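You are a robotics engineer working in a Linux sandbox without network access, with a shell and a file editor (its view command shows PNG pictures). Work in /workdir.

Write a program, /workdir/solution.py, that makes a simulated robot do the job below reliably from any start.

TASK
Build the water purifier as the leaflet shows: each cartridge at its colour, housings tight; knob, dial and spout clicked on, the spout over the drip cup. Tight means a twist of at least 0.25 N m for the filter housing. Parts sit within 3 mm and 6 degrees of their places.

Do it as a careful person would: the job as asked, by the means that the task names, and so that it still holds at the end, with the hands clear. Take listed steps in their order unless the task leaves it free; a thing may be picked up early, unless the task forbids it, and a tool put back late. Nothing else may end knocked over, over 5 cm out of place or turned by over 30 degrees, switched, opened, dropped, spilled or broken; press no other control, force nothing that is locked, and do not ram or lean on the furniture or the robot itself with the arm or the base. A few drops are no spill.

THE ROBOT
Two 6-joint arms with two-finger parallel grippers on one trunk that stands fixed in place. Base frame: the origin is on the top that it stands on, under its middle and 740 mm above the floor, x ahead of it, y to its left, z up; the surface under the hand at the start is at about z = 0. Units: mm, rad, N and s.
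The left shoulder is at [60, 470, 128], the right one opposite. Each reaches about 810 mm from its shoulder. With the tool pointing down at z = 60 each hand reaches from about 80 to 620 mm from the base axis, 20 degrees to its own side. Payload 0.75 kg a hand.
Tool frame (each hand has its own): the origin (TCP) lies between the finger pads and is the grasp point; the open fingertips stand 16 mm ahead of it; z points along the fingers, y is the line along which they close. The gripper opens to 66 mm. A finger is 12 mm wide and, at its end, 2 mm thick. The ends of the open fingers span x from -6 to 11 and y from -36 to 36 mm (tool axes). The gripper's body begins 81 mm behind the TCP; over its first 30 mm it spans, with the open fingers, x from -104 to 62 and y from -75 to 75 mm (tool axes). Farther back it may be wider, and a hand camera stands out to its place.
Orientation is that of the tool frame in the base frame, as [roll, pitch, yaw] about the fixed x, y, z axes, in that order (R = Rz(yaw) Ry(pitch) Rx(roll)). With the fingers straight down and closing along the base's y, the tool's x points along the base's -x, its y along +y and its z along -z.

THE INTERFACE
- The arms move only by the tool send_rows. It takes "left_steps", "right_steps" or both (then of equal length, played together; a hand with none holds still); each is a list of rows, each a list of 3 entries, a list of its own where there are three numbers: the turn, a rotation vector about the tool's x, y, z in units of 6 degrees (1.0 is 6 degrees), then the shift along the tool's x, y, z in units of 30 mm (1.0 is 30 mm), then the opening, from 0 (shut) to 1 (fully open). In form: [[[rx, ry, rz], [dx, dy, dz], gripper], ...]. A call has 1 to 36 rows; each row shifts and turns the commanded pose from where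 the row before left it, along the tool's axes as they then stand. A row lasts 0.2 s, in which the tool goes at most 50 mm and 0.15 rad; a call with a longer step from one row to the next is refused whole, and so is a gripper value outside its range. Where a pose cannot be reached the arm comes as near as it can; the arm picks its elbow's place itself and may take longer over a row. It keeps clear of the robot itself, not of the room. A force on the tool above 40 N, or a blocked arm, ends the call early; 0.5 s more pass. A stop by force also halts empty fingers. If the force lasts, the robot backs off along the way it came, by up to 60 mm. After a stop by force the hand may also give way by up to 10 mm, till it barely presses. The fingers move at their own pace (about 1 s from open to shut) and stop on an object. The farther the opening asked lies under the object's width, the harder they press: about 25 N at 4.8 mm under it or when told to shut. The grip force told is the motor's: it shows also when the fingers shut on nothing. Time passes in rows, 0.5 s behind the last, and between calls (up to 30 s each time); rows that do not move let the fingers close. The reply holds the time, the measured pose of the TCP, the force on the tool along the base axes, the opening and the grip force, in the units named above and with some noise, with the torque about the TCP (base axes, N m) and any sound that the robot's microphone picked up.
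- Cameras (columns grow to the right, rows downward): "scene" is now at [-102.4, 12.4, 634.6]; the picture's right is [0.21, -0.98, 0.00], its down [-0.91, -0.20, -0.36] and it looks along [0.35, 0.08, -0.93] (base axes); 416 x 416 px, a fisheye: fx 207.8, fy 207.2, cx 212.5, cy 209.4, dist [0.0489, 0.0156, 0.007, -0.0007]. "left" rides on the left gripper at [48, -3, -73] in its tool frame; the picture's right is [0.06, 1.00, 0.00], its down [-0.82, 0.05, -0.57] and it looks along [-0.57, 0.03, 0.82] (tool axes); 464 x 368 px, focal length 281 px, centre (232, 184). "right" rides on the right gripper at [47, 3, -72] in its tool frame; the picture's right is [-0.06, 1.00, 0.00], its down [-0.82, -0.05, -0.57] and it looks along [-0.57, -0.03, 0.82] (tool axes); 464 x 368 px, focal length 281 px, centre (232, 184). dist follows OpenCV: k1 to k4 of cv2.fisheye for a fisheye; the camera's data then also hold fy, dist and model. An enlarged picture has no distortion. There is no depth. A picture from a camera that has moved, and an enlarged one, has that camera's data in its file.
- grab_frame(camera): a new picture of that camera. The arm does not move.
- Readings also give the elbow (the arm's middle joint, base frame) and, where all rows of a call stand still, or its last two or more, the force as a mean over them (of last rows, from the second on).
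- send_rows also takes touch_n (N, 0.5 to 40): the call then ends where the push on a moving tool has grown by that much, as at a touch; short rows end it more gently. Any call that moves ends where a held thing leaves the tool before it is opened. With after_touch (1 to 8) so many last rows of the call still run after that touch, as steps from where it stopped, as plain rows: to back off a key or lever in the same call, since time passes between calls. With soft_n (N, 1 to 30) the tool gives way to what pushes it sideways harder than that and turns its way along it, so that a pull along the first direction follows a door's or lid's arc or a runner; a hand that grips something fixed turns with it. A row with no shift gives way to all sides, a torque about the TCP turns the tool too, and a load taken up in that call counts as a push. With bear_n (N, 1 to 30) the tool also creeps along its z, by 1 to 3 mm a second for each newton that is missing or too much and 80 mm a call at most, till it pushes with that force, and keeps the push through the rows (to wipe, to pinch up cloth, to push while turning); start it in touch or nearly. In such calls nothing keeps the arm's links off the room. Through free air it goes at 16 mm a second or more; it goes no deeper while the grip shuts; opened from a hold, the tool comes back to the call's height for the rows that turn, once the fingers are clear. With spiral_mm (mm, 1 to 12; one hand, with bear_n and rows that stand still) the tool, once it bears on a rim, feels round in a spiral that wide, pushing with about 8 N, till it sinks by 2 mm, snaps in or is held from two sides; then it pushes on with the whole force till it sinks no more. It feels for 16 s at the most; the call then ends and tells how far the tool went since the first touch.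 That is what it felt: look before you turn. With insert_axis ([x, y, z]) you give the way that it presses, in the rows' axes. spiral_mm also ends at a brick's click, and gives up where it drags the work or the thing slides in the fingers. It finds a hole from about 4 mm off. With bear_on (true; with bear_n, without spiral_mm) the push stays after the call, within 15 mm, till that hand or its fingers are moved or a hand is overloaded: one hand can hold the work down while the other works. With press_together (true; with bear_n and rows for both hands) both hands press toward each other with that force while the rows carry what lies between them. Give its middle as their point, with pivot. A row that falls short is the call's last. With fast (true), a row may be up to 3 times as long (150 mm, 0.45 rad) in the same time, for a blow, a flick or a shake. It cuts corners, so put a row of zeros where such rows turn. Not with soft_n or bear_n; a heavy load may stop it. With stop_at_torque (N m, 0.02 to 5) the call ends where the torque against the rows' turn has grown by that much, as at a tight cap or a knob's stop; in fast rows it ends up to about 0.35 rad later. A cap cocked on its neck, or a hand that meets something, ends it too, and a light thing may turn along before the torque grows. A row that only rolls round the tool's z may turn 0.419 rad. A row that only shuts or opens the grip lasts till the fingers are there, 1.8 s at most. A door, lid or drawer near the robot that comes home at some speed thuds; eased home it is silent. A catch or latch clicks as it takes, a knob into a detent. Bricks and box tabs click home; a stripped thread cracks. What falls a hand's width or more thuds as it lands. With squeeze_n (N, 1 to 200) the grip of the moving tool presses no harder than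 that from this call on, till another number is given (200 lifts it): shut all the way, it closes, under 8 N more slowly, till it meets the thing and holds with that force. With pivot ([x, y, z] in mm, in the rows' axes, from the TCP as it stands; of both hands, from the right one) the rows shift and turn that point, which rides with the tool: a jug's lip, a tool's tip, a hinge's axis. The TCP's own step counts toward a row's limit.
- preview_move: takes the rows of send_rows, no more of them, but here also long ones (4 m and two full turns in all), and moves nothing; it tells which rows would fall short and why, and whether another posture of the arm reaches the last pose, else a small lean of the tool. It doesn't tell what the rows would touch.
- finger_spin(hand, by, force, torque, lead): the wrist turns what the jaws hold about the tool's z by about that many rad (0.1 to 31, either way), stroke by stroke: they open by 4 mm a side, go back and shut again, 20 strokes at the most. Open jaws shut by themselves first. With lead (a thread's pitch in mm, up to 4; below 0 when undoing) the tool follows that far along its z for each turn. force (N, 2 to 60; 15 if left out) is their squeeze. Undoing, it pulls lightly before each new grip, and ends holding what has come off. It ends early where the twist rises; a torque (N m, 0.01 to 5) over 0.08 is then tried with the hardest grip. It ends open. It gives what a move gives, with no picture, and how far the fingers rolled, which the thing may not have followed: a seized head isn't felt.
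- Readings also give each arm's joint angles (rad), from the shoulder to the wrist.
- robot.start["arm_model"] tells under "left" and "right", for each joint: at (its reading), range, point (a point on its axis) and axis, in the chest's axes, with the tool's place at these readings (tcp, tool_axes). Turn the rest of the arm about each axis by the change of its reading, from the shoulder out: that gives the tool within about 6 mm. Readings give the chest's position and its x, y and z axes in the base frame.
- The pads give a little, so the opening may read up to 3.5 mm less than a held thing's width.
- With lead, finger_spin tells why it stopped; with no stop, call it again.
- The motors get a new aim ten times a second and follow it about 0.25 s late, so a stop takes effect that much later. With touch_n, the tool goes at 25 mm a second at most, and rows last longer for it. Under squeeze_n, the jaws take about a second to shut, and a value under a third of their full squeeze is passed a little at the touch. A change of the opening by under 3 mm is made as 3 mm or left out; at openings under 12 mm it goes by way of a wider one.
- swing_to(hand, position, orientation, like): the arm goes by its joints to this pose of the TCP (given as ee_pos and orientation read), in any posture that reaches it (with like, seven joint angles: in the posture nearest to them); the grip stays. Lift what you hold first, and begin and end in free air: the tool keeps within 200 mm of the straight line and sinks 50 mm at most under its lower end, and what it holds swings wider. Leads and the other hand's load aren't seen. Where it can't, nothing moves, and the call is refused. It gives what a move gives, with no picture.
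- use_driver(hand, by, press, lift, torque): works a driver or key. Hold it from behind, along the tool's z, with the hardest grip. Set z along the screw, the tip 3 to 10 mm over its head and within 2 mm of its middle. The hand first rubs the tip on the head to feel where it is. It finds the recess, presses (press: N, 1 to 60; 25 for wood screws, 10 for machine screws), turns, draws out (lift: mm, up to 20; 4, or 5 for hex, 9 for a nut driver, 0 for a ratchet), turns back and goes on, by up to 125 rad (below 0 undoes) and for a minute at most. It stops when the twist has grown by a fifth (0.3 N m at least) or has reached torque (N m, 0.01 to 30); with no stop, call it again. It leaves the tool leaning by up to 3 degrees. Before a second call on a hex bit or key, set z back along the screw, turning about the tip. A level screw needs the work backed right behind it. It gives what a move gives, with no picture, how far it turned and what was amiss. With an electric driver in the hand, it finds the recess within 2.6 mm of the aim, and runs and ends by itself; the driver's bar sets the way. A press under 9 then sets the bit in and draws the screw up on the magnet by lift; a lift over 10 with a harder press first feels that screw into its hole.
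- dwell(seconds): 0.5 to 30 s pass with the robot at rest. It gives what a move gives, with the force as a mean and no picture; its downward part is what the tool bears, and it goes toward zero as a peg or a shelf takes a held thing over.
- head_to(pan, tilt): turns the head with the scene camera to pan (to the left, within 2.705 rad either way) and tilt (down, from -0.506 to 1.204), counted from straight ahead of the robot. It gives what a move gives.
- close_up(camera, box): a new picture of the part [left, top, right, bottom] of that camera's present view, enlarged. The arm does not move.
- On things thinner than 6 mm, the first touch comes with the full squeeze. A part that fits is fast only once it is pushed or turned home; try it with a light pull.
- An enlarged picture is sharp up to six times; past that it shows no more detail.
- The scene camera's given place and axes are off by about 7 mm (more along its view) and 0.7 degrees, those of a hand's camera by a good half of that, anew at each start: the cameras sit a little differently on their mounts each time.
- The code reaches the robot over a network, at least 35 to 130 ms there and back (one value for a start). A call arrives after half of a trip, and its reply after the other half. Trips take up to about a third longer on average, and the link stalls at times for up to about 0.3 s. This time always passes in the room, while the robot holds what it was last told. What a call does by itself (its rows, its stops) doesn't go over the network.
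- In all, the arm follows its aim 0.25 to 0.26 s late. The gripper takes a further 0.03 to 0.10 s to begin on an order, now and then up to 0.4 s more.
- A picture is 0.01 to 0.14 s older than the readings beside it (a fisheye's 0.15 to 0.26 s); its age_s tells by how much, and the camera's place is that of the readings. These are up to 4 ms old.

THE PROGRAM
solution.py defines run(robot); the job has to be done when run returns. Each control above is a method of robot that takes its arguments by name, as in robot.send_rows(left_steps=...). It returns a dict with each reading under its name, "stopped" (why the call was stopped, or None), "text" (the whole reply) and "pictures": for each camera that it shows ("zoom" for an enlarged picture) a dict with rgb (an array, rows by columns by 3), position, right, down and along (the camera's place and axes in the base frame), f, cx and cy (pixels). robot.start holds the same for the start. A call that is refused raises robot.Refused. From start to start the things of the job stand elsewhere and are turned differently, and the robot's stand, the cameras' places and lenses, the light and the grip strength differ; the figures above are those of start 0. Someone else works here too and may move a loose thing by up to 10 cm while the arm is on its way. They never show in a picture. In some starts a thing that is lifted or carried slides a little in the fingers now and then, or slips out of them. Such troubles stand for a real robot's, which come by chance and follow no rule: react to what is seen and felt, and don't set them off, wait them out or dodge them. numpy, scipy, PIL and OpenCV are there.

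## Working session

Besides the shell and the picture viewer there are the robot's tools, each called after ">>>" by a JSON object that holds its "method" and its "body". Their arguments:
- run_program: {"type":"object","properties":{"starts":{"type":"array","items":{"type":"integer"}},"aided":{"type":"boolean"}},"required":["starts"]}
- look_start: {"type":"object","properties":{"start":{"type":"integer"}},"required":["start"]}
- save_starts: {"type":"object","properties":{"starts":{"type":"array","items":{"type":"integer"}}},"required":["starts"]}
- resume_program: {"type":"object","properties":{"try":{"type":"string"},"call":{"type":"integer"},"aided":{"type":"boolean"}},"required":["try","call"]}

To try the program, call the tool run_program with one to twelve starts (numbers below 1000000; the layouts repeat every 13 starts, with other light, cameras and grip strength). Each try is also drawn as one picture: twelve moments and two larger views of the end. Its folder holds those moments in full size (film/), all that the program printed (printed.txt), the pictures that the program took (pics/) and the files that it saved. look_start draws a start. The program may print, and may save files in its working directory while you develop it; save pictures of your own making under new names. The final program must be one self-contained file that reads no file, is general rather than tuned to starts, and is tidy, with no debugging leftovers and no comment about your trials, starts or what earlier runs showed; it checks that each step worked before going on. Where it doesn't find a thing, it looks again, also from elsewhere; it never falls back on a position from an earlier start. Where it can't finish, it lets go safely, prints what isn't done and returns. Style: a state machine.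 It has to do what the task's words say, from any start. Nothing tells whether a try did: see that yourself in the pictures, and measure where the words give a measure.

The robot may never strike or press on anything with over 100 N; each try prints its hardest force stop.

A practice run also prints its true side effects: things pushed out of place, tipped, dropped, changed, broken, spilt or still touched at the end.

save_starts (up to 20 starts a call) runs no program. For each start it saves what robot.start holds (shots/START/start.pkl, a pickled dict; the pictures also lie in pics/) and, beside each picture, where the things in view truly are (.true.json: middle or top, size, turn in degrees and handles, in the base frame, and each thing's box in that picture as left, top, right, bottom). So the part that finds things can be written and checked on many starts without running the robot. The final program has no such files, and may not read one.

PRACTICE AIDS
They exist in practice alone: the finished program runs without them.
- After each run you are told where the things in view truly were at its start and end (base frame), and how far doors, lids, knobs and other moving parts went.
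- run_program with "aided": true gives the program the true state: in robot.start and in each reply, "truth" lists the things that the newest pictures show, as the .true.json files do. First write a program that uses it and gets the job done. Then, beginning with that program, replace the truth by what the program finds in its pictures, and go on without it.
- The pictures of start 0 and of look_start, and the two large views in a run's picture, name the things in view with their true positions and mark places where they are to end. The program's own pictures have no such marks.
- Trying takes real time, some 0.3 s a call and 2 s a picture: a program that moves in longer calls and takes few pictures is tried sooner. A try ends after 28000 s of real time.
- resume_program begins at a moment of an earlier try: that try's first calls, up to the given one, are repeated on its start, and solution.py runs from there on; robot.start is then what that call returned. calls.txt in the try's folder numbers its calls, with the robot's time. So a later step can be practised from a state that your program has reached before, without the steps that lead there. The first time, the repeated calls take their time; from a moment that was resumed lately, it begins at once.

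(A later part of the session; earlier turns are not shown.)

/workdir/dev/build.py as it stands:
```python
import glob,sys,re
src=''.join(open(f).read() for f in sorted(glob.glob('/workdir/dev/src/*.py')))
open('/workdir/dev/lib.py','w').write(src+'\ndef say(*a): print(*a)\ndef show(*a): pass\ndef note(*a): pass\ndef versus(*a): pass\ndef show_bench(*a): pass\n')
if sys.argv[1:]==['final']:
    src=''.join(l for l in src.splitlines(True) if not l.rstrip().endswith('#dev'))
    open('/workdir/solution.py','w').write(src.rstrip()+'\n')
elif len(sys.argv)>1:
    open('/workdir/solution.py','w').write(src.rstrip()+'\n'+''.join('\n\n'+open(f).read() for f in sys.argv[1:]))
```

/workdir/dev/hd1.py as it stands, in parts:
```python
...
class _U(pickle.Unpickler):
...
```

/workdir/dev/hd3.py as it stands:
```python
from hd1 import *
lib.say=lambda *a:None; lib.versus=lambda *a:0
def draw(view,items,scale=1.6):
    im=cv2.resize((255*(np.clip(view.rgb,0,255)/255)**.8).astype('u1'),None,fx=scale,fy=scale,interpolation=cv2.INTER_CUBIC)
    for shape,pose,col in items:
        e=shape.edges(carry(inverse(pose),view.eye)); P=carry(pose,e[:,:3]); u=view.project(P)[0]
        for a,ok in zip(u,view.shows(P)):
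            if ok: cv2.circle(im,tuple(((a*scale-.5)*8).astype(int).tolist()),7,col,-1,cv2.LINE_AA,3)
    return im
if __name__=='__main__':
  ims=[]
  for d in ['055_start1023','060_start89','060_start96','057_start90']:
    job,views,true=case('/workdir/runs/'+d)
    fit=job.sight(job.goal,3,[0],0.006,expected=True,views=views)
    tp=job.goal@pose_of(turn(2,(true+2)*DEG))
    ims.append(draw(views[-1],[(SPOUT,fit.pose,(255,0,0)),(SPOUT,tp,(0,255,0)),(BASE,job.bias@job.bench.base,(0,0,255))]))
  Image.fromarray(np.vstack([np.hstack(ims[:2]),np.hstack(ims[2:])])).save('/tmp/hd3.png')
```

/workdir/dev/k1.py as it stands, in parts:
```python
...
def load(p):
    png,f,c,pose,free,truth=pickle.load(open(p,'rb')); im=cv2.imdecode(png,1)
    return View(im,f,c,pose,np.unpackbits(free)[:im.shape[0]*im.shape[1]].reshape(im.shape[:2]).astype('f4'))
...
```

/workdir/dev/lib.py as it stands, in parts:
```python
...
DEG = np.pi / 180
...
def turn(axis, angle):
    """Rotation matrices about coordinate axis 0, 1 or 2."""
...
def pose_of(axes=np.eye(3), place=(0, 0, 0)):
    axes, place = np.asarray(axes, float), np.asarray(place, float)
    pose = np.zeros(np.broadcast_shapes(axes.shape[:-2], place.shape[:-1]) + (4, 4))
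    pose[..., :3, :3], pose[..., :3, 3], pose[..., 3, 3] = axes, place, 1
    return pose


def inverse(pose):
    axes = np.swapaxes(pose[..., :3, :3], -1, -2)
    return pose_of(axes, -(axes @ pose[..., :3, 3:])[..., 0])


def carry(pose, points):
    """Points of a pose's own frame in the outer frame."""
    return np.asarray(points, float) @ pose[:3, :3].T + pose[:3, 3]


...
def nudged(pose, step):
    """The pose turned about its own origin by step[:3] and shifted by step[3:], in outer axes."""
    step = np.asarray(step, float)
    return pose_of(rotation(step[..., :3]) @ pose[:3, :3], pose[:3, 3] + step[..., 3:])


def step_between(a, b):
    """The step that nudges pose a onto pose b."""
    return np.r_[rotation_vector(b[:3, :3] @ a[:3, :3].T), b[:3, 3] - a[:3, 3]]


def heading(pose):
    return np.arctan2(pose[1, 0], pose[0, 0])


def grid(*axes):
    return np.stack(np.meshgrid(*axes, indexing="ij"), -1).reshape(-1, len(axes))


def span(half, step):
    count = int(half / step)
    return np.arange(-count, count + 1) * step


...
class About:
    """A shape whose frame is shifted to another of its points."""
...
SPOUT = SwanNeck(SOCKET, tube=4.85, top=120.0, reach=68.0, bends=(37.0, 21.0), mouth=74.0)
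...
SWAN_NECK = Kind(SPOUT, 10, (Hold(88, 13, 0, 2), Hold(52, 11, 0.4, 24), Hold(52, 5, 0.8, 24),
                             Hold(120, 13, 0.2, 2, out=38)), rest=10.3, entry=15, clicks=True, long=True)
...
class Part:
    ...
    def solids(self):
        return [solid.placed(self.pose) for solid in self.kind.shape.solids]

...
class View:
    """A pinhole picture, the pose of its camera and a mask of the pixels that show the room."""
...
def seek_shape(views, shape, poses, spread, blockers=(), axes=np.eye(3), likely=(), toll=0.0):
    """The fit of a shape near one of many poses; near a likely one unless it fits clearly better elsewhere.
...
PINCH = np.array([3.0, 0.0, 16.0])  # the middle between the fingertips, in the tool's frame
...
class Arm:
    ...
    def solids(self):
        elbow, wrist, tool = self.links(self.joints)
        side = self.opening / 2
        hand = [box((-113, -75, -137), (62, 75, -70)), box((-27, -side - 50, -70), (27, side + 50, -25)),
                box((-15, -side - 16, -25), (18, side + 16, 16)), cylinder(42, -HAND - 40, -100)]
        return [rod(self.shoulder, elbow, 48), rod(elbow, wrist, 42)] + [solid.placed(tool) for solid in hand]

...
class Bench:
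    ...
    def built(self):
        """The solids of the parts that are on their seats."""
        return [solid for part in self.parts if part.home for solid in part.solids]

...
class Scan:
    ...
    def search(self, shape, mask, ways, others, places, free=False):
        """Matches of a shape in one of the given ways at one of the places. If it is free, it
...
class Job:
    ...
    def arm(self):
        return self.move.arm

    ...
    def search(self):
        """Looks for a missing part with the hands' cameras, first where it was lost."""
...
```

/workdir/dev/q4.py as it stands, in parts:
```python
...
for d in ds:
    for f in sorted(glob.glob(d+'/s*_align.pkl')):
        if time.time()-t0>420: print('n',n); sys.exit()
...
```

```bash
cd /workdir; sed -n '/^def agreement/,/^def best_poses/p' dev/src/30_vision.py; awk '/PLAN spout [lr]/{f=1} f' runs/065_start7005/log.txt | grep -v "seek\|search" | tail -26 | cut -c1-190; grep -A22 "^16[0-9] " runs/065_start7005/texts.txt | cut -c1-200 | tail -30
```

```text
def agreement(view, shape, poses, sigma, count):
    """How well the picture's edges run along the shape's, for many poses at once (at most 1)."""
    poses = poses.copy()
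    eyes = np.einsum("nji,nj->ni", poses[:, :3, :3], view.eye - poses[:, :3, 3])
    if shape.round:
        poses[:, :3, :3] = poses[:, :3, :3] @ turn(2, np.arctan2(eyes[:, 1], eyes[:, 0]))
        eyes = np.stack([np.hypot(eyes[:, 0], eyes[:, 1]), 0 * eyes[:, 0], eyes[:, 2]], 1)
    keys = np.round(unit(eyes) * 5).astype(int) @ (1, 16, 256)
    scores = np.zeros(len(poses))
    for key in np.unique(keys):
        members = np.flatnonzero(keys == key)
        edges = shape.edges(eyes[members].mean(0))
        edges = edges[edges[:, 10] != DARK_LINE]
        shares = np.cumsum(edges[:, 9]) / edges[:, 9].sum()
        edges = edges[np.searchsorted(shares, (np.arange(count) + 0.5) / count)]
        for some in np.array_split(members, 1 + len(members) * count // 50000):
            pixels, _, normal = in_picture(view, poses[some], edges)
            found = look_up(view.directions(sigma), pixels)
            score = (found[..., :2] * doubled(normal)).sum(-1)
            wrong_way = (edges[:, 10] == DARK_INSIDE) & ((found[..., 2:] * normal).sum(-1) < 0)
            scores[some] = np.where(wrong_way, 0, np.maximum(score, -0.2)).mean(1)
    return scores


def promising(view, shape, poses, sigma):
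    """The poses that a rough look at the picture does not rule out."""
    if len(poses) <= 3000:
        return poses
    return poses[np.argsort(-agreement(view, shape, poses, sigma, 20))[:max(3000, len(poses) // 25)]]


def best_poses(view, shape, poses, sigma, wanted, apart):
-- 151 release 280 real 125
-- 153 inspect 283 real 127
outlook right 183 1.2559251317703384 [-19.69   3.68 209.04]
sight spout found 0.71/0.75 w0.17 vis 0.94 [ 0.35 -0.03  8.58  1.18  1.    0.09] truth [2.8 1.2 1.2 0.4 0. ]
TROUBLE inspect the spout does not sit right
TRUTH spout [132.   3.] z[36.0, 161.0] tilt 0 yaw 9 base [357.0, -3.0, 28.0] -100.0
-- 158 retreat 299 real 135
-- 160 choose 301 real 136
-- 160 survey 301 real 136
head base 0.86 0.94 [-0.02 -0.29  0.   -0.26 -0.08  0.4 ]
-- 168 plan 301 real 143
PLAN spout right merit 1.97 seat leans 0 0 from [ 370.84 -134.76   37.75] truth [2.8 1.2 1.2 0.4 0. ]
-- 168 approach 301 real 144
-- 170 locate 310 real 146
support True 0.86 0.32 [0.14 0.14 1.51]
sight spout found 0.64/0.67 w0.34 vis 0.76 [-0.1  -0.06  0.76  0.51  0.24 -0.05] truth [2.1 0.8 1.5 0.2 0. ]
-- 172 grasp 310 real 148
grasp err 0.4 opening 9.6 force 29.2 shift [ 1.17 -1.    0.21]
-- 175 lift 317 real 151
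-- 176 release 319 real 153
-- 178 inspect 322 real 154
outlook right 183 1.2559251317703384 [-19.69   3.68 209.04]
sight spout found 0.32/0.32 w0.29 vis 0.97 [-1.13  0.17  0.16 -0.38 -1.6  -0.01] truth [1.3 4.5 1.1 1.1 0. ]
TRUTH spout [132.   4.] z[36.0, 161.0] tilt 0 yaw 10 base [353.0, -5.0, 28.0] -102.0
-- 183 choose 338 real 162
-- 183 finish 338 real 162
166 close_up {'camera': 'scene', 'box': [56, 126, 155, 225]} None 
167 close_up {'camera': 'scene', 'box': [299, 200, 408, 308]} None 
168 close_up {'camera': 'scene', 'box': [281, 127, 378, 224]} None 
# head base 0.86 0.94 [-0.02 -0.29  0.   -0.26 -0.08  0.4 ]
# -- 168 plan 301 real 143
# PLAN spout right merit 1.97 seat leans 0 0 from [ 370.84 -134.76   37.75] truth [2.8 1.2 1.2 0.4 0. ]
# -- 168 approach 301 real 144
169 send_rows {'right_steps': 1, 'squeeze_n': 200} 305.7 right joints allow a turn about the tool's z of: [3.142, -2.793]
170 send_rows {'right_steps': 16} 309.5 right joints allow a turn about the tool's z of: [2.094, -3.84]
# -- 170 locate 310 real 146
171 grab_frame {'camera': 'right'} None 
#    seek 0.86 0.86 0.86 0.86 0.45 0.86 0.86 0.45 0.86 0.86
# support True 0.86 0.32 [0.14 0.14 1.51]
172 grab_frame {'camera': 'right'} None 
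#    seek 0.67 0.67 0.66 0.67 0.67 0.66 0.70 0.57 0.57 0.67 0.50 0.67
# sight spout found 0.64/0.67 w0.34 vis 0.76 [-0.1  -0.06  0.76  0.51  0.24 -0.05] truth [2.1 0.8 1.5 0.2 0. ]
# -- 172 grasp 310 real 148
173 send_rows {'right_steps': 5} 312.2 right joints allow a turn about the tool's z of: [2.269, -3.84]
174 send_rows {'right_steps': 11, 'touch_n': 25} 315.5 right joints allow a turn about the tool's z of: [2.269, -3.84]
175 send_rows {'right_steps': 1, 'squeeze_n': 200} 316.7 right joints allow a turn about the tool's z of: [2.269, -3.84]
# grasp err 0.4 opening 9.6 force 29.2 shift [ 1.17 -1.    0.21]
# -- 175 lift 317 real 151
176 send_rows {'right_steps': 7} 318.8 right joints allow a turn about the tool's z of: [2.269, -3.84]
# -- 176 release 319 real 153
177 send_rows {'right_steps': 1, 'squeeze_n': 200} 319.8 right joints allow a turn about the tool's z of: [2.269, -3.84]
178 send_rows {'right_steps': 9} 322.3 right joints allow a turn about the tool's z of: [2.269, -3.84]
# -- 178 inspect 322 real 154
179 send_rows {'right_steps': 15} 326.0 right joints allow a turn about the tool's z of: [3.142, -2.793]
# outlook right 183 1.2559251317703384 [-19.69   3.68 209.04]
180 send_rows {'right_steps': 27} 332.1 right joints allow a turn about the tool's z of: [4.712, -1.222]
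```

```bash
cd /workdir/dev; python3 build.py; cat > hd6.py <<'EOF'
from hd3 import *
from hd1 import _U
def wview(w):
    png,f,c,pose,free,truth=pickle.load(open(w,'rb'))
    rgb=cv2.imdecode(png,1); return View(rgb,f,c,pose,np.unpackbits(free)[:rgb.shape[0]*rgb.shape[1]].reshape(rgb.shape[:2]).astype('f4')),truth
def true_heading(truth):
    s=[t for t in truth if 'swan' in t['name']]; b=[t for t in truth if 'base' in t['name']]
    return (s[0]['yaw']-b[0]['yaw']+180)%360-180 if s and b else None
def finals(pat='/workdir/runs/06[3-9]_start*'):
    for d in sorted(glob.glob(pat)):
        L=open(d+'/log.txt').read().split('\n')
        for i,l in enumerate(L):
            if l.startswith('outlook'):
                n=int(L[i-1].split()[1]); job=_U(open(d+'/s%04d_inspect.pkl'%n,'rb')).load()[0]
                w=[w for w in sorted(glob.glob(d+'/w*_sight.pkl')) if int(w.split('/w')[-1][:4])>n][0]
                v,truth=wview(w); yield d[14:]+':%d'%n,job,v,true_heading(truth)
if __name__=='__main__':
  E=[]; ims=[]
  for name,job,v,true in finals():
    base=job.bench.base; goal=base@pose_of(turn(2,-90*DEG),job.part.seat[:3,3]); built=job.bench.built()
    sp=span(7,1.0); guesses=nudged(goal,grid([0],[0],span(.42,.02),sp,sp,[0]))
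    fit=seek_shape([v],SPOUT,guesses,[.006,.006,.05,2,2,.5],built)
    h=heading(inverse(base)@fit.pose)/DEG+90
    E.append((true,h)); print(name,true,'%.1f'%h,'%.2f'%fit.outline,step_between(goal,fit.pose)[3:],'<<<' if abs(h-true)>2 else '',flush=True)
    if abs(h-true)>2 or len(ims)<2: ims.append(draw(v,[(SPOUT,fit.pose,(255,0,0))],1.0))
  E=np.array(E,float); print((E[:,1]-E[:,0]).mean(),(E[:,1]-E[:,0]).std())
  ims=(ims+[ims[0]*0]*8)[:8]
  Image.fromarray(np.vstack([np.hstack(ims[:4]),np.hstack(ims[4:])])).save('/tmp/hd6.png')
EOF
python3 hd6.py
```

```text
063_start96:911 -2.0 -1.7 0.61 [-1.47  0.09 -0.09] 
063_start96:943 -2.0 -3.0 0.57 [ 3.43 -1.51 -0.05] 
063_start96:975 -2.0 -1.2 0.64 [ 0.31 -0.17  0.04] 
063_start96:1011 -1.0 -2.6 0.58 [ 3.89 -2.23 -0.07] 
063_start96:1046 3.0 2.7 0.63 [ 6.63 -4.65 -0.05] 
064_start96:911 -2.0 -3.2 0.62 [ 5.55 -1.93 -0.03] 
064_start96:962 8.0 7.3 0.79 [-0.5  -0.88 -0.08] 
065_start7000:139 -7.0 -4.5 0.71 [-2.19  0.61  0.18] <<<
065_start7000:172 -6.0 -7.9 0.78 [-7.3  -2.87 -0.04] 
065_start7000:199 -6.0 -7.9 0.75 [-7.62 -2.44  0.03] 
065_start7000:228 -7.0 -8.1 0.79 [-7.73 -2.38  0.06] 
065_start7000:253 -6.0 -8.1 0.69 [-8.43 -2.96  0.1 ] <<<
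065_start7000:309 -1.0 -1.0 0.70 [-5.78 -1.98  0.06] 
065_start7001:341 17.0 14.9 0.77 [-1.52 -3.29  0.12] <<<
065_start7002:164 -7.0 -6.1 0.74 [ 0.71 -3.1   0.07] 
065_start7003:134 7.0 3.7 0.63 [ 7.96 -2.57  0.  ] <<<
065_start7003:160 7.0 8.4 0.77 [-2.12  3.66 -0.03] 
065_start7003:190 7.0 8.3 0.71 [-1.33  2.76  0.05] 
065_start7003:215 8.0 5.7 0.69 [ 2.96 -5.93 -0.03] <<<
065_start7004:178 -9.0 -9.0 0.86 [ 0.67 -1.04  0.17] 
065_start7005:153 9.0 8.4 0.83 [-2.51  0.62  0.1 ] 
065_start7005:178 10.0 6.6 0.89 [-7.33 -1.33  0.04] <<<
065_start7006:211 -12.0 -12.1 0.86 [ 0.37 -0.06  0.29] 
065_start7007:208 9.0 9.0 0.74 [ 0.05 -1.78 -0.09] 
065_start7008:169 -7.0 -6.0 0.78 [-1.69  0.75  0.13] 
065_start7008:195 -7.0 -6.2 0.78 [-2.06  6.51  0.16] 
065_start7009:143 9.0 7.8 0.84 [-2.02  0.62  0.03] 
065_start7009:200 2.0 -0.8 0.88 [-6.9  -2.32  0.17] <<<
065_start7010:162 -8.0 -7.7 0.75 [ 0.47 -0.11  0.3 ] 
065_start7011:143 10.0 9.9 0.82 [-0.43  1.06 -0.13] 
065_start7011:168 9.0 10.5 0.80 [-8.11 -1.78 -0.1 ] 
-0.540818046185178 1.4552460166263357
```

View /tmp/hd6.png

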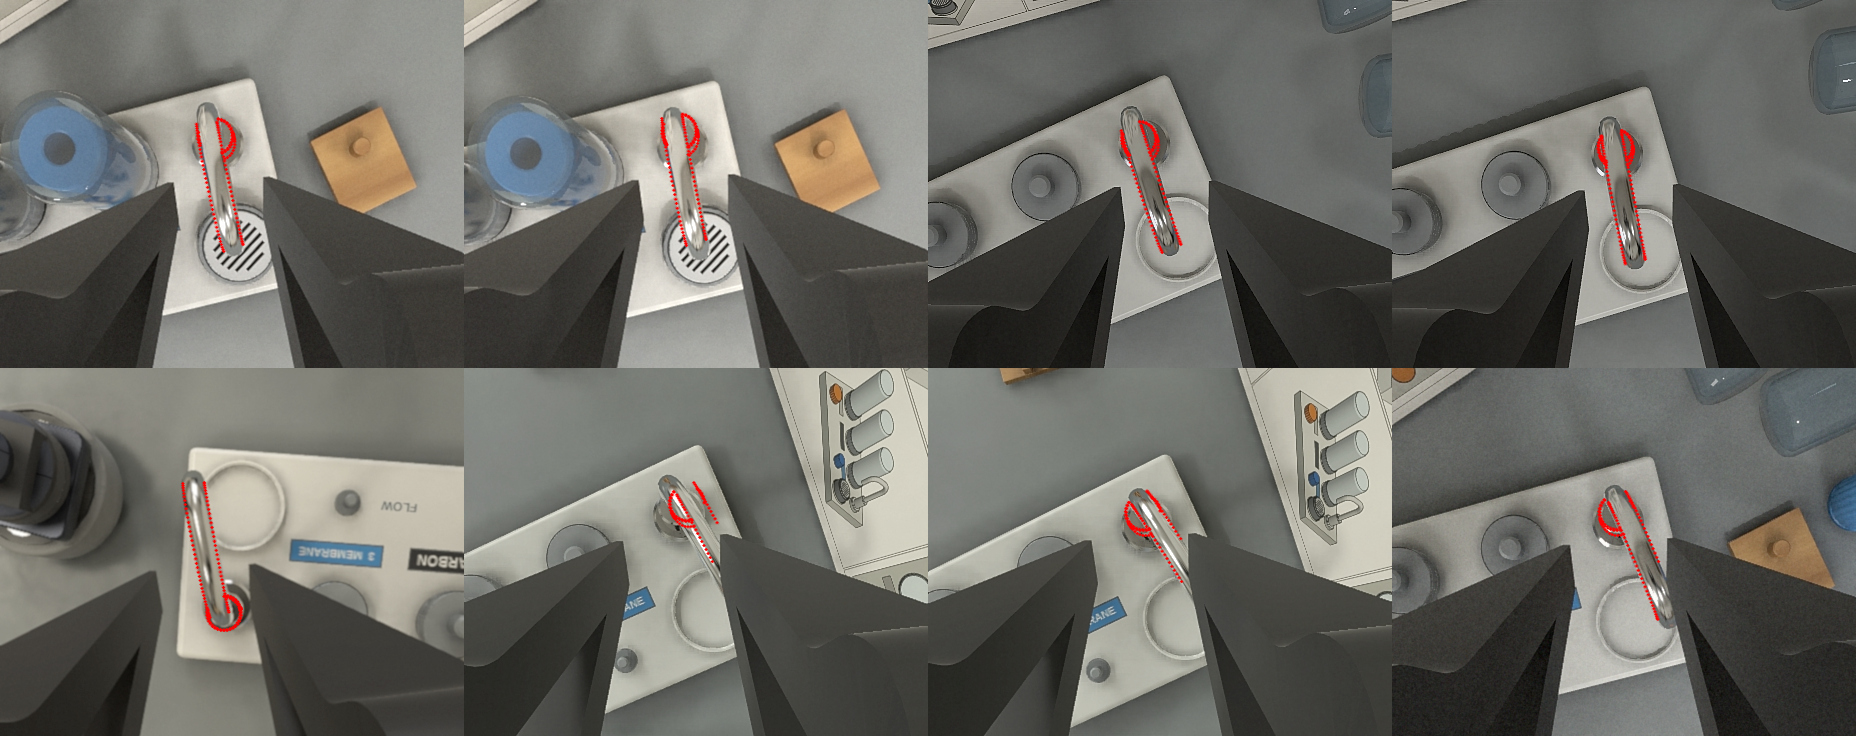

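```bash
cd /workdir/dev; cat > hd7.py <<'EOF'
from hd6 import *
import os
def grips():
    for d in sorted(glob.glob('/workdir/runs/05[3-7]_start*')+glob.glob('/workdir/runs/06[0-9]_start*')):
        if not os.path.exists(d+'/log.txt'): continue
        S=sorted(glob.glob(d+'/s*_*.pkl')); num=lambda p:int(os.path.basename(p)[1:5])
        L=open(d+'/log.txt').read()
        m=re.search(r'-- (\d+) plan .*\nPLAN spout [lr]',L)
        if not m: continue
        for w in sorted(glob.glob(d+'/w*_side.pkl')):
            n=num(w)
            if n<int(m[1]): continue
            s=[s for s in S if num(s)<n and s.endswith(('align.pkl','swivel.pkl','click.pkl','retreat.pkl','withdraw.pkl'))]
            if not s or not s[-1].endswith(('align.pkl','swivel.pkl')): continue
            job=_U(open(s[-1],'rb')).load()[0]
            if job.kind is not SWAN_NECK or not job.move.final: continue
            side,_=wview(w); own,truth=wview(w.replace('side','grip'))
            sp=[t for t in truth if 'swan' in t['name']]; b=re.findall(r'TRUTH.* base \[.*\] (-?[\d.]+)',L[:L.find('-- %d '%num(s[-1]))])
            bs=[t['yaw'] for t in truth if 'base' in t['name']] or b[-1:]
            if not sp or not bs or sp[0]['tilt']>12: continue
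            yield d[14:]+':%d'%n+s[-1][-10:-4].replace('_',' '),job,side,own,(sp[0]['yaw']-float(bs[0])+180)%360-180
def present(job,side,own):
    tool=own.pose@inverse(job.arm.mount); pinch=pose_of(place=carry(inverse(job.grip),PINCH))
    views=[side,own] if np.abs(side.pose-own.pose).max()>1 else [own]
    shape=About(SPOUT,pinch[:3,3]); slides=span(24,1.5)
    guesses=tool@nudged(job.grip@pinch,grid([0],span(0.4,0.04),[0],slides,[0],slides))
    fit=seek_shape(views,shape,guesses,[.015,.04,.015,2,.7,2],job.bench.solids(job.part),tool[:3,:3],[tool@job.grip@pinch],0.0)
    return tool,pinch,views,shape,fit
if __name__=='__main__':
  from multiprocessing import Pool
  C=list(grips())
  def one(i):
    name,job,side,own,true=C[i]
    tool,pinch,views,shape,fit=present(job,side,own)
    h=lambda p:(heading(inverse(job.bench.base)@p)/DEG+90-true+180)%360-180
    held=fit.pose if fit.outline>=.45 else tool@job.grip@pinch
    g=nudged(held,grid([0],[0],span(.35,.015),span(1.5,.75),span(1.5,.75),[0]))
    f1=seek_shape(views[::-1],shape,g,[.015,.015,.06,1,1,1],job.bench.solids(job.part))
    f2=seek_shape([own],shape,g,[.015,.015,.06,1,1,1],job.bench.solids(job.part))
    return name,[h(tool@job.grip),h(held),h(f1.pose),h(f2.pose)],[fit.outline,f1.outline,f2.outline,f2.visible],pinch[:3,3],np.sqrt(np.linalg.inv(f2.information+np.diag(1/np.square([.015,.015,.06,1,1,1])))[2,2])/DEG
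  with Pool(4) as p: R=p.map(one,range(len(C)))
  for r in R: print('%-26s'%r[0],np.array(r[1]).round(1),np.array(r[2]),r[3].round(),'sd %.1f'%r[4])
  E=np.array([r[1] for r in R]); print(len(E),E.mean(0),E.std(0),np.abs(E).max(0))
  pickle.dump(R,open('/tmp/hd7.pkl','wb'))
EOF
nproc; time python3 hd7.py
```

```text
2Traceback (most recent call last):
  File "/workdir/dev/hd7.py", line 31, in <module>
    C=list(grips())
  File "/workdir/dev/hd7.py", line 15, in grips
    job=_U(open(s[-1],'rb')).load()[0]
        ^^
NameError: name '_U' is not defined

real	0m0.554s
user	0m0.694s
sys	0m0.056s
```

```bash
cd /workdir/dev; sed -i '1a from hd1 import _U' hd7.py; sed -i 's/Pool(4)/Pool(2)/' hd7.py; time OMP_NUM_THREADS=1 OPENBLAS_NUM_THREADS=1 timeout 560 python3 hd7.py
```

```text
053_start74:820 align      [-1.5 -1.4 -0.2 -0.7] [0.69 0.68 0.65 0.58] [-5. -0. 76.] sd 0.3
053_start74:907 align      [-0.1 -0.2  0.8  1.2] [0.59 0.67 0.7  0.42] [-5. -1. 76.] sd 0.4
053_start75:910 align      [-1.6 -1.9  0.3 -0.6] [0.59 0.62 0.73 0.51] [-8. -0. 78.] sd 0.1
053_start76:927 align      [-0.  -0.8 -1.8  3.8] [0.69 0.69 0.79 0.48] [ 1. -0. 75.] sd 0.5
053_start77:868 align      [ -3.1  -3.5   7.8 -12.4] [0.59 0.61 0.69 0.4 ] [ 9.  0. 77.] sd 1.2
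053_start78:916swivel      [ 1.   1.  -4.3 -4.1] [0.72 0.74 0.59 0.24] [-7.  0. 78.] sd 0.7
053_start80:895 align      [ 1.2  2.5 -1.2 -0.8] [0.56 0.67 0.94 0.32] [ 0.  0. 74.] sd 0.7
053_start81:823 align      [-0.4 -0.4  1.6  1.4] [0.76 0.74 0.64 0.42] [-9. -0. 78.] sd 0.5
053_start82:1096 align     [ 0.2 -0.7 -0.7  3.1] [0.75 0.74 0.66 0.51] [-0. -0. 75.] sd 0.5
053_start82:1187 align     [-2.1 -1.3 -0.2 -0.8] [0.74 0.74 0.82 0.52] [ 2. -3. 76.] sd 0.5
054_start1010:141 align    [-0.8 -0.4 -2.1 -2.2] [0.64 0.64 0.66 0.55] [-5.  0. 76.] sd 0.5
054_start1012:116 align    [ 0.2 -0.6 -2.8  0. ] [0.63 0.65 0.81 0.32] [-1.  0. 75.] sd 0.7
054_start1015:168swivel    [-1.7 -1.   1.5  1.5] [0.71 0.73 0.82 0.44] [-4.  0. 76.] sd 0.2
054_start1016:123 align    [-0.2 -0.5 -1.8 -0.7] [0.66 0.72 0.72 0.54] [-0.  0. 75.] sd 0.4
054_start1016:184 align    [-1.9 -2.  -3.1 -1.3] [0.76 0.75 0.86 0.53] [ 1. -3. 75.] sd 0.4
054_start1016:255 align    [-4.2 -3.  -0.5 -1.3] [0.66 0.78 0.87 0.54] [ 2. -5. 74.] sd 0.4
054_start1016:322 align    [-3.9 -4.1 -2.6 -3.3] [0.72 0.77 0.78 0.56] [ 3. -5. 74.] sd 0.5
054_start1016:391 align    [-4.9 -5.  -3.4 -4.1] [0.65 0.78 0.69 0.6 ] [ 0. -5. 73.] sd 0.4
054_start1016:451 align    [-4.  -3.3 -3.2 -6.2] [0.77 0.82 0.56 0.66] [ 4. -5. 73.] sd 0.4
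054_start1016:561 align    [-5.1 -5.3 -1.9 -1.2] [0.57 0.61 0.61 0.49] [-4.  2. 60.] sd 0.5
054_start1016:690 align    [-10.3 -10.3  -2.5  -2.6] [0.39 0.4  0.49 0.56] [-8.  2. 91.] sd 0.3
054_start1016:737 align    [-10.3 -10.3 -14.7 -14.8] [0.37 0.41 0.43 0.59] [-7.  3. 89.] sd 0.2
054_start1016:786 align    [-10.  -10.  -14.2  -8.8] [0.39 0.41 0.53 0.47] [-7.  3. 89.] sd 0.5
054_start1016:833 align    [-12.1 -12.1 -10.1 -10.5] [0.36 0.46 0.53 0.42] [-4.  3. 90.] sd 0.5
054_start1016:878 align    [-10.1 -10.1 -10.1 -10.1] [0.52 0.52 0.62 0.74] [-1.  7. 72.] sd 0.1
054_start1018:120 align    [ 0.1 -1.  -1.1 -0.5] [0.76 0.76 0.86 0.53] [ 0. -0. 75.] sd 0.5
054_start1019:137 align    [1.8 3.3 3.8 4.9] [0.68 0.68 0.84 0.23] [ 1.  0. 75.] sd 1.2
055_start1014:177swivel    [ -1.7  -2.7 -10.1  -9.6] [0.58 0.59 0.46 0.37] [-8. -0. 77.] sd 0.3
055_start1016:145 align    [-1.1 -1.8 -1.   1.3] [0.69 0.7  0.58 0.52] [ 0. -0. 75.] sd 0.4
055_start1023:157 align    [-2.7 -4.5 -1.7  4. ] [0.59 0.67 0.66 0.47] [-5. -0. 76.] sd 0.2
055_start1023:172 align    [-3.7 -5.  -1.5 -1.6] [0.57 0.66 0.7  0.57] [-9.  0. 74.] sd 0.2
055_start1023:195 align    [-4.9 -5.5  0.3 -2.1] [0.64 0.69 0.72 0.61] [-11.   0.  74.] sd 0.2
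055_start1027:160swivel    [ -2.2  -1.9 -10.1  -2.7] [0.7  0.67 0.77 0.15] [-8. -0. 78.] sd 0.6
055_start1031:160 align    [-0.  -0.7 -0.8  0.1] [0.7  0.73 0.77 0.56] [-0.  0. 75.] sd 0.4
056_start1037:127 align    [-3.1 -4.   4.7 -1.6] [0.54 0.57 0.62 0.42] [-9.  0. 78.] sd 0.1
056_start1037:181 align    [-4.3 -5.   5.6 -1. ] [0.52 0.58 0.6  0.45] [-6.  1. 76.] sd 0.1
056_start1039:121 align    [ -0.2  -1.4 -12.2  -5.6] [0.56 0.62 0.66 0.33] [ 8. -0. 78.] sd 1.3
056_start1040:202swivel    [-2.  -1.9 -0.2 -0. ] [0.82 0.82 0.86 0.13] [-8. -0. 78.] sd 0.5
056_start1041:175swivel    [-1.1 -0.5  0.2 -1.1] [0.59 0.6  0.86 0.39] [-3.  0. 75.] sd 0.9
056_start1043:132 align    [-0.1 -0.1  1.3  1.5] [0.74 0.72 0.66 0.23] [-8.  0. 78.] sd 0.7
056_start1049:135 align    [-1.5 -0.4  0.2 -0. ] [0.6  0.65 0.69 0.62] [-5.  0. 77.] sd 0.3
056_start1054:157swivel    [-3.1 -4.1  9.5  0.4] [0.61 0.67 0.69 0.45] [-2.  0. 75.] sd 0.5
057_start84:945 align      [-1.1 -1.4 -3.5 -1.1] [0.51 0.55 0.63 0.5 ] [ 0.  0. 74.] sd 0.4
057_start85:990 align      [ -2.   -3.3  -4.3 -11.8] [0.68 0.65 0.76 0.44] [ 7.  0. 77.] sd 0.9
057_start87:830 align      [ 2.   1.9  1.1 -0.8] [0.63 0.66 1.   0.3 ] [-5.  0. 76.] sd 0.8
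057_start88:1157 align     [-1.2 -1.   8.8 -4.2] [0.69 0.67 0.57 0.17] [-9. -0. 79.] sd 0.7
057_start90:904 align      [ -3.2  -5.2 -12.3  -3.2] [0.58 0.63 0.68 0.46] [ 8.  0. 77.] sd 0.9
057_start91:1055swivel     [1.8 2.2 7.1 6.8] [0.7  0.7  0.66 0.22] [-9. -0. 78.] sd 0.5
057_start92:1047swivel     [-1.  -0.9 19.   1.2] [0.67 0.69 0.74 0.51] [-4.  0. 76.] sd 0.2
060_start100:853 align     [0.3 0.3 0.3 0.3] [0.59 0.59 0.97 0.26] [-5. -0. 76.] sd 0.8
060_start89:855 align      [ 1.   1.2 -0.5  0.4] [0.53 0.59 0.62 0.45] [ 1.  0. 75.] sd 0.5
060_start93:815 align      [ 0.9 -0.8 -1.4 -0.9] [0.65 0.66 0.81 0.57] [ 1.  0. 75.] sd 0.4
060_start94:820 align      [ 2.9  2.8 -1.7 -1.5] [0.52 0.58 0.57 0.3 ] [-9. -0. 78.] sd 0.6
060_start95:796 align      [ 1.   0.1 -1.3  0.5] [0.75 0.74 0.91 0.52] [-0. -0. 76.] sd 0.4
060_start96:877 align      [-1.1 -2.2 -3.9 -1.7] [0.61 0.62 0.7  0.56] [-0. -0. 75.] sd 0.4
060_start97:933 align      [  1.    1.3 -12.8 -13.1] [0.75 0.52 0.42 0.59] [-0.  0. 75.] sd 0.3
060_start98:1030 align     [ -2.   -5.   -5.6 -10.8] [0.61 0.61 0.68 0.35] [ 7. -0. 77.] sd 1.0
060_start99:802swivel      [-0.1 -2.  -5.  -3.6] [0.61 0.51 0.34 0.4 ] [-7. -0. 78.] sd 0.3
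063_start96:940swivel      [ 8.6  7.9 -1.8  0.1] [0.46 0.6  0.8  0.44] [ 1.  0. 75.] sd 0.7
063_start96:972swivel      [ 9.   7.6 -1.8 -1.5] [0.48 0.63 0.64 0.46] [-1. -0. 75.] sd 0.4
063_start96:1005swivel     [7.7 6.9 0.2 0.3] [0.45 0.61 0.76 0.4 ] [-6.  0. 76.] sd 0.3
063_start96:1040swivel     [ 7.   7.3 -1.  -0.6] [0.46 0.71 0.92 0.3 ] [-6. -0. 76.] sd 0.3
064_start96:941 align      [-0.1 -1.3 -2.9 -0.5] [0.62 0.68 0.78 0.59] [-0.  0. 74.] sd 0.4
065_start7000:114 align    [-1.  -1.5 -1.6 -0.1] [0.67 0.66 0.8  0.55] [-1. -0. 74.] sd 0.5
065_start7000:283 align    [ 0.7 -0.2 -0.8 -0.9] [0.6  0.61 0.91 0.52] [ 1. -0. 75.] sd 0.4
065_start7001:335swivel    [ -7.8  -7.6  -7.9 -15. ] [0.65 0.65 0.64 0.56] [ 6. -0. 76.] sd 0.7
065_start7002:158swivel    [0.9 2.3 2.5 2.6] [0.74 0.75 0.77 0.49] [ 37.   2. 108.] sd 0.5
065_start7003:114 align    [  0.1  -0.3  10.  -12.4] [0.68 0.69 0.78 0.28] [-5.  0. 77.] sd 0.5
065_start7004:150 align    [-0.4  0.3  3.6 -6.4] [0.67 0.64 0.63 0.21] [-8. -0. 78.] sd 0.3
065_start7005:119 align    [0.  0.6 1.5 0.2] [0.54 0.57 0.89 0.36] [-0.  0. 75.] sd 0.7
065_start7006:191 align    [ 5.1  4.  -0.3 -0.6] [0.52 0.56 0.7  0.54] [ 0.  0. 74.] sd 0.4
065_start7007:202swivel    [-3.2 -1.2 -0.5 -2.2] [0.67 0.69 1.   0.22] [-7.  0. 77.] sd 0.8
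065_start7008:163swivel    [-0.8 -1.3 -2.2 -2.2] [0.71 0.71 0.82 0.54] [-2.  0. 76.] sd 0.2
065_start7009:123 align    [ 0.   0.2 -2.5  0.4] [0.67 0.75 0.75 0.53] [-1.  0. 75.] sd 0.5
065_start7009:176 align    [-1.1 -1.7 -2.  -2.5] [0.71 0.7  0.94 0.33] [ 1. -0. 75.] sd 0.7
065_start7010:138 align    [-0.2 -0.1  7.7 -4.9] [0.71 0.71 0.65 0.19] [-9.  0. 78.] sd 0.6
065_start7011:119 align    [-0.6 -1.2 -1.3 -1.2] [0.61 0.68 0.81 0.52] [-1. -0. 75.] sd 0.5
77 [-1.2  -1.47 -1.29 -2.34] [3.75 3.77 5.54 4.5 ] [12.14 12.14 19.02 15.01]
real	0m58.147s
user	1m49.406s
sys	0m1.299s
```

```bash
cd /workdir/dev; python3 - <<'EOF'
import pickle,numpy as np,re
R=[r for r in pickle.load(open('/tmp/hd7.pkl','rb')) if '054_start1016' not in r[0] and '063_' not in r[0]]
for kind in('align','swivel'):
    E=np.array([r[1][:2] for r in R if kind in r[0]]); print(kind,len(E),E.mean(0).round(2),E.std(0).round(2))
last={}
for r in R: last[r[0].split(':')[0]]=r
rows=[]
for d,r in last.items():
    L=[l for l in open('/workdir/runs/'+d+'/log.txt') if l.startswith('TRUTH spout [')]
    m=L and re.search(r'z\[36.0, 161.0\] tilt 0 yaw (-?\d+)',L[-1])
    if not m: continue
    k=int(d.split('start')[1]); aim=-2 if k<7000 else 0 if k in(7000,7009) else 8 if k%2 else -8
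    if d.startswith('064'): aim=7
    rows.append(((int(m[1])+180)%360-180-aim,-r[1][0],-r[1][1],'swivel' in r[0]))
A=np.array(rows,float); print(len(A),'final err mean/sd',A[:,0].mean().round(2),A[:,0].std().round(2))
print('left after the grip estimate is taken out',(A[:,0]-A[:,2]).mean().round(2),(A[:,0]-A[:,2]).std().round(2))
print('if the first heading were kept',(A[:,0]-A[:,2]+A[:,1]).mean().round(2),(A[:,0]-A[:,2]+A[:,1]).std().round(2))
print(np.sort(A[:,0]),np.sort(A[:,0]-A[:,2]+A[:,1]).round(1))
EOF
sed -n '/    def sight(self/,/    def sight_fallen/p' src/80_job.py | cut -c1-140 | grep -v '#dev' | head -64; awk '/PLAN spout [lr]/{f=1} f' ../runs/057_start90/log.txt | grep -v "seek\|search" | head -30 | cut -c1-170
```

```text
align 47 [-0.57 -1.01] [1.8  2.19]
swivel 14 [-1.5 -1.4] [2.26 2.41]
46 final err mean/sd 0.85 2.26
left after the grip estimate is taken out 0.08 1.26
if the first heading were kept 0.54 2.25
[-4. -3. -3. -2. -2. -2. -1. -1. -1. -1.  0.  0.  0.  0.  0.  0.  0.  0.
  1.  1.  1.  1.  1.  1.  1.  1.  1.  1.  1.  1.  1.  1.  1.  2.  2.  2.
  2.  2.  2.  3.  3.  3.  3.  5.  6.  9.] [-5.1 -3.1 -2.1 -2.  -1.9 -1.7 -1.7 -1.7 -1.2 -1.  -0.9 -0.7 -0.5 -0.4
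 -0.4 -0.2 -0.2 -0.1 -0.   0.1  0.1  0.3  0.3  0.4  0.5  0.6  0.6  1.
  1.   1.1  1.2  1.2  1.2  1.4  1.7  1.7  1.7  2.2  2.4  2.6  2.6  3.
  3.   3.3  5.4  9.2]
    def sight(self, pose, doubt, heights, tilt, expected=False, views=None):
        """Fits the part within so many mm of a pose, near one of the heights over it, and tilted by about so much."""
        shape, views = self.kind.shape, views or self.close_look(pose)
        spun = shape.round and (abs(pose[2, 2]) > 0.9 or tilt > 0.1)
        turns, axes = ([0.0], pose[:3, :3]) if spun else (span(0.15, 0.03 + tilt / 3), np.eye(3))
        tilts, shifts = span(2 * tilt, 0.07), span(doubt, 1.5 + 5 * tilt)
        about = pose_of(place=carry(pose, shape.centre))
        leans = nudged(about, np.pad(grid(tilts, tilts, turns) @ axes.T, ((0, 0), (0, 3)))) @ inverse(about) @ pose
        guesses = shifted(leans[:, None], grid(shifts, shifts, heights)).astype(np.float32).reshape(-1, 4, 4)
        spread = [tilt, tilt, max(tilt, 0.03), min(doubt / 2, 4), min(doubt / 2, 4), 2 if len(heights) > 1 else 0.5]
        fit = seek_shape(views, shape, guesses, spread, self.bench.solids(self.part), likely=[pose] * expected)
        if self.part.fallen and shape.mark and fit.outline > 0.45 and shows_other_end(views[-1], shape, fit.pose):
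            fit = fit_shape(views, shape, fit.pose @ flipped(shape), spread, 2.5, self.bench.solids(self.part))
        say('sight', self.part.name, 'found %.2f/%.2f w%.2f vis %.2f' % (fit.found, fit.outline, fit.worst, fit.visible), step_between(pose,
        return fit

    def sight_upright_spout(self):
        """Seen edge-on, the spout tells little of how far off it is; the base or the block under it tells more."""
        pose, seat, on_stub = self.part.pose, self.part.seat, self.is_on_stub(self.part.pose)
        shape, support = (BASE, self.bench.base) if on_stub else (PEG_BLOCK, self.bench.stands.get(PEG_BLOCK))
        if support is None:
            return self.sight(pose, 9, [0], 0.006)
        guesses = nudged(support, grid([0], [0], span(0.04, 0.02), span(8, 1.5), span(8, 1.5), [0]))
        blockers = [solid for part in self.bench.parts if part.pose is not None for solid in part.solids]
        fit = seek_shape([self.arm.look()], shape, guesses, [0.003, 0.003, 0.02, 3, 3, 0.7], blockers)
        sure = fit.found > 0.75 and fit.visible > 0.04 if on_stub else fit.found > 0.9 and fit.visible > 0.2
        upon = inverse(support) @ pose
        if on_stub:
            upon = pose_of(turn(2, heading(upon)), seat[:3, 3])
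            upon = upon if self.clicked() else shifted(upon, 3 * UP) @ SPOUT_LOOSE
            return self.sight((fit.pose if sure else support) @ upon, 2 if sure else 3, [0], 0.006, expected=True)
        if not sure:
            return self.sight(pose, 9, [0], 0.006)
        peg = SPOUT_ON_PEG[:3, 3] * (-np.sign(upon[0, 3]), 1, 1)
        upon = pose_of(turn(2, heading(upon)) @ SPOUT_ON_PEG[:3, :3], peg)
        return self.sight(fit.pose @ upon, 2.5, [0], 0.006, expected=True)

    def sight_clicked_spout(self):
        """Fits the spout from where a hand has all of it in view, in the plane of its arch: that shows its heading."""
        target, marks = carry(self.goal, (SPOUT.reach / 2, 0, SPOUT.height)), carry(self.goal, SPOUT.middle[::3])
        bearings, leans, distances = grid(np.arange(0, 360, 12) * DEG, span(0.5, 0.25), (210, 280, 380)).T
        blockers = self.bench.built()

        def merit(look):
            camera = look[1] @ look[0].mount
            seen, way = carry(inverse(camera), marks), camera[:3, 3] - target
            hidden = np.any([solid.hides(marks, camera[:3, 3], 2.0) for solid in blockers], 0)
            shown = ~hidden & (np.abs(seen[:, 1] / seen[:, 2] + 0.32) < 0.3)  # in the picture, over the fingertips
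            _, aside, above = unit(way) @ self.goal[:3, :3]
            return shown.mean() - 1.5 * abs(aside) + 0.4 * above - np.linalg.norm(way) / 1500

        self.park()
        looks = [(arm, pose) for arm in self.rig.arms
                 for pose in self.viewpoints(arm, target, tool_axes(bearings, leans), distances)]
        arm, pose = max(looks, key=merit, default=(self.arm, self.arm.pose))
        self.go(arm, pose)
        views = arm.close_look(carry(self.goal, SPOUT.centre), SPOUT.size)
        self.park()
        return self.sight(self.goal, 3, [0], 0.006, expected=True, views=views)

    def sight_fallen(self):
PLAN spout right merit 0.98 seat leans 33 37 from [ 357.1  -273.59   12.26] truth [-3.1  1.7 -0.3  3.6  4. ]
-- 885 approach 1397 real 1298
-- 887 locate 1407 real 1302
support False 1.00 0.36 [ 0.57 -0.42 -0.23]
sight spout found 0.76/0.78 w0.48 vis 0.77 [ 0.6  -0.1  -0.92 -0.14 -0.59 -0.2 ] truth [-2.5  0.8 -0.8  3.7  4. ]
-- 889 grasp 1407 real 1304
grasp err 0.6 opening 9.8 force 27.0 shift [0.11 0.3  0.2 ]
-- 895 lift 1416 real 1308
-- 897 bring 1419 real 1310
-- 899 align 1429 real 1316
base found 0.85 vis 0.03 [-0.02  0.04  0.13 -0.32  1.22 -0.22] sd [0.57 0.46 0.63]
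base found 0.75 vis 0.34 [-0.12  0.23 -0.1   0.17  0.68 -0.2 ] sd [0.19 0.63 0.36]
grip 0.55/0.58 vis 0.70 [ 1.36 -0.07  1.4   0.08 -0.27  1.11] opening 9.8 truth [-2.1 -1.7 -0.1  0.2  1. ] before [-2.8 -0.6  0.8  0.4  1. ]
-- 904 line_up 1438 real 1324
centred 1.7 [-0.04  0.53 24.63]
pair [0.93 0.95] [[179.0, 213.0, 136.0], [-147.0, 236.0, 136.0]] 0.8966769326468365
socket stub 0.68/0.75 vis 0.97 [ 0.72 -0.93  0.55] [0.22 0.   0.  ] spout 0.54/0.59 vis 0.47 [ 0.17 -0.03 -0.9 ] [-1.54  1.16 -0.15]
socket stub 0.63/0.68 vis 0.93 [0.61 0.35 0.4 ] [-0.01  0.    0.  ] spout 0.64/0.68 vis 0.57 [ 1.12  1.03 -1.07] [-0.5  -0.34  1.08]
line-up [ 0.04  1.21  0.07 -1.32  0.82  0.77] miss [-0.95  2.57 24.31]
-- 920 insert 1463 real 1345
centred 1.2 [ 0.09  0.35 17.81]
down to 8 [-1.55 -0.85 12.4 ] [-2.4, -7.7, -1.4]
down to 8 [-0.93 -1.29  7.55] [-2.8, -8.8, -4.0]
down to 4 [-1.6  -0.95  2.49] [0.6, 1.3, -2.4]
-- 928 click 1474 real 1357
   bearing [ 0.  0. -8.] [0.3, -1.0, 8.5] [367.08  79.16 128.9 ] []
   ! 930 None ['heard: snap']
   bearing [  0.   0. -16.] [6.5, 14.3, 18.1] [366.9   78.56 126.84] ['snap']
-- 931 release 1478 real 1365
-- 933 inspect 1482 real 1366
```

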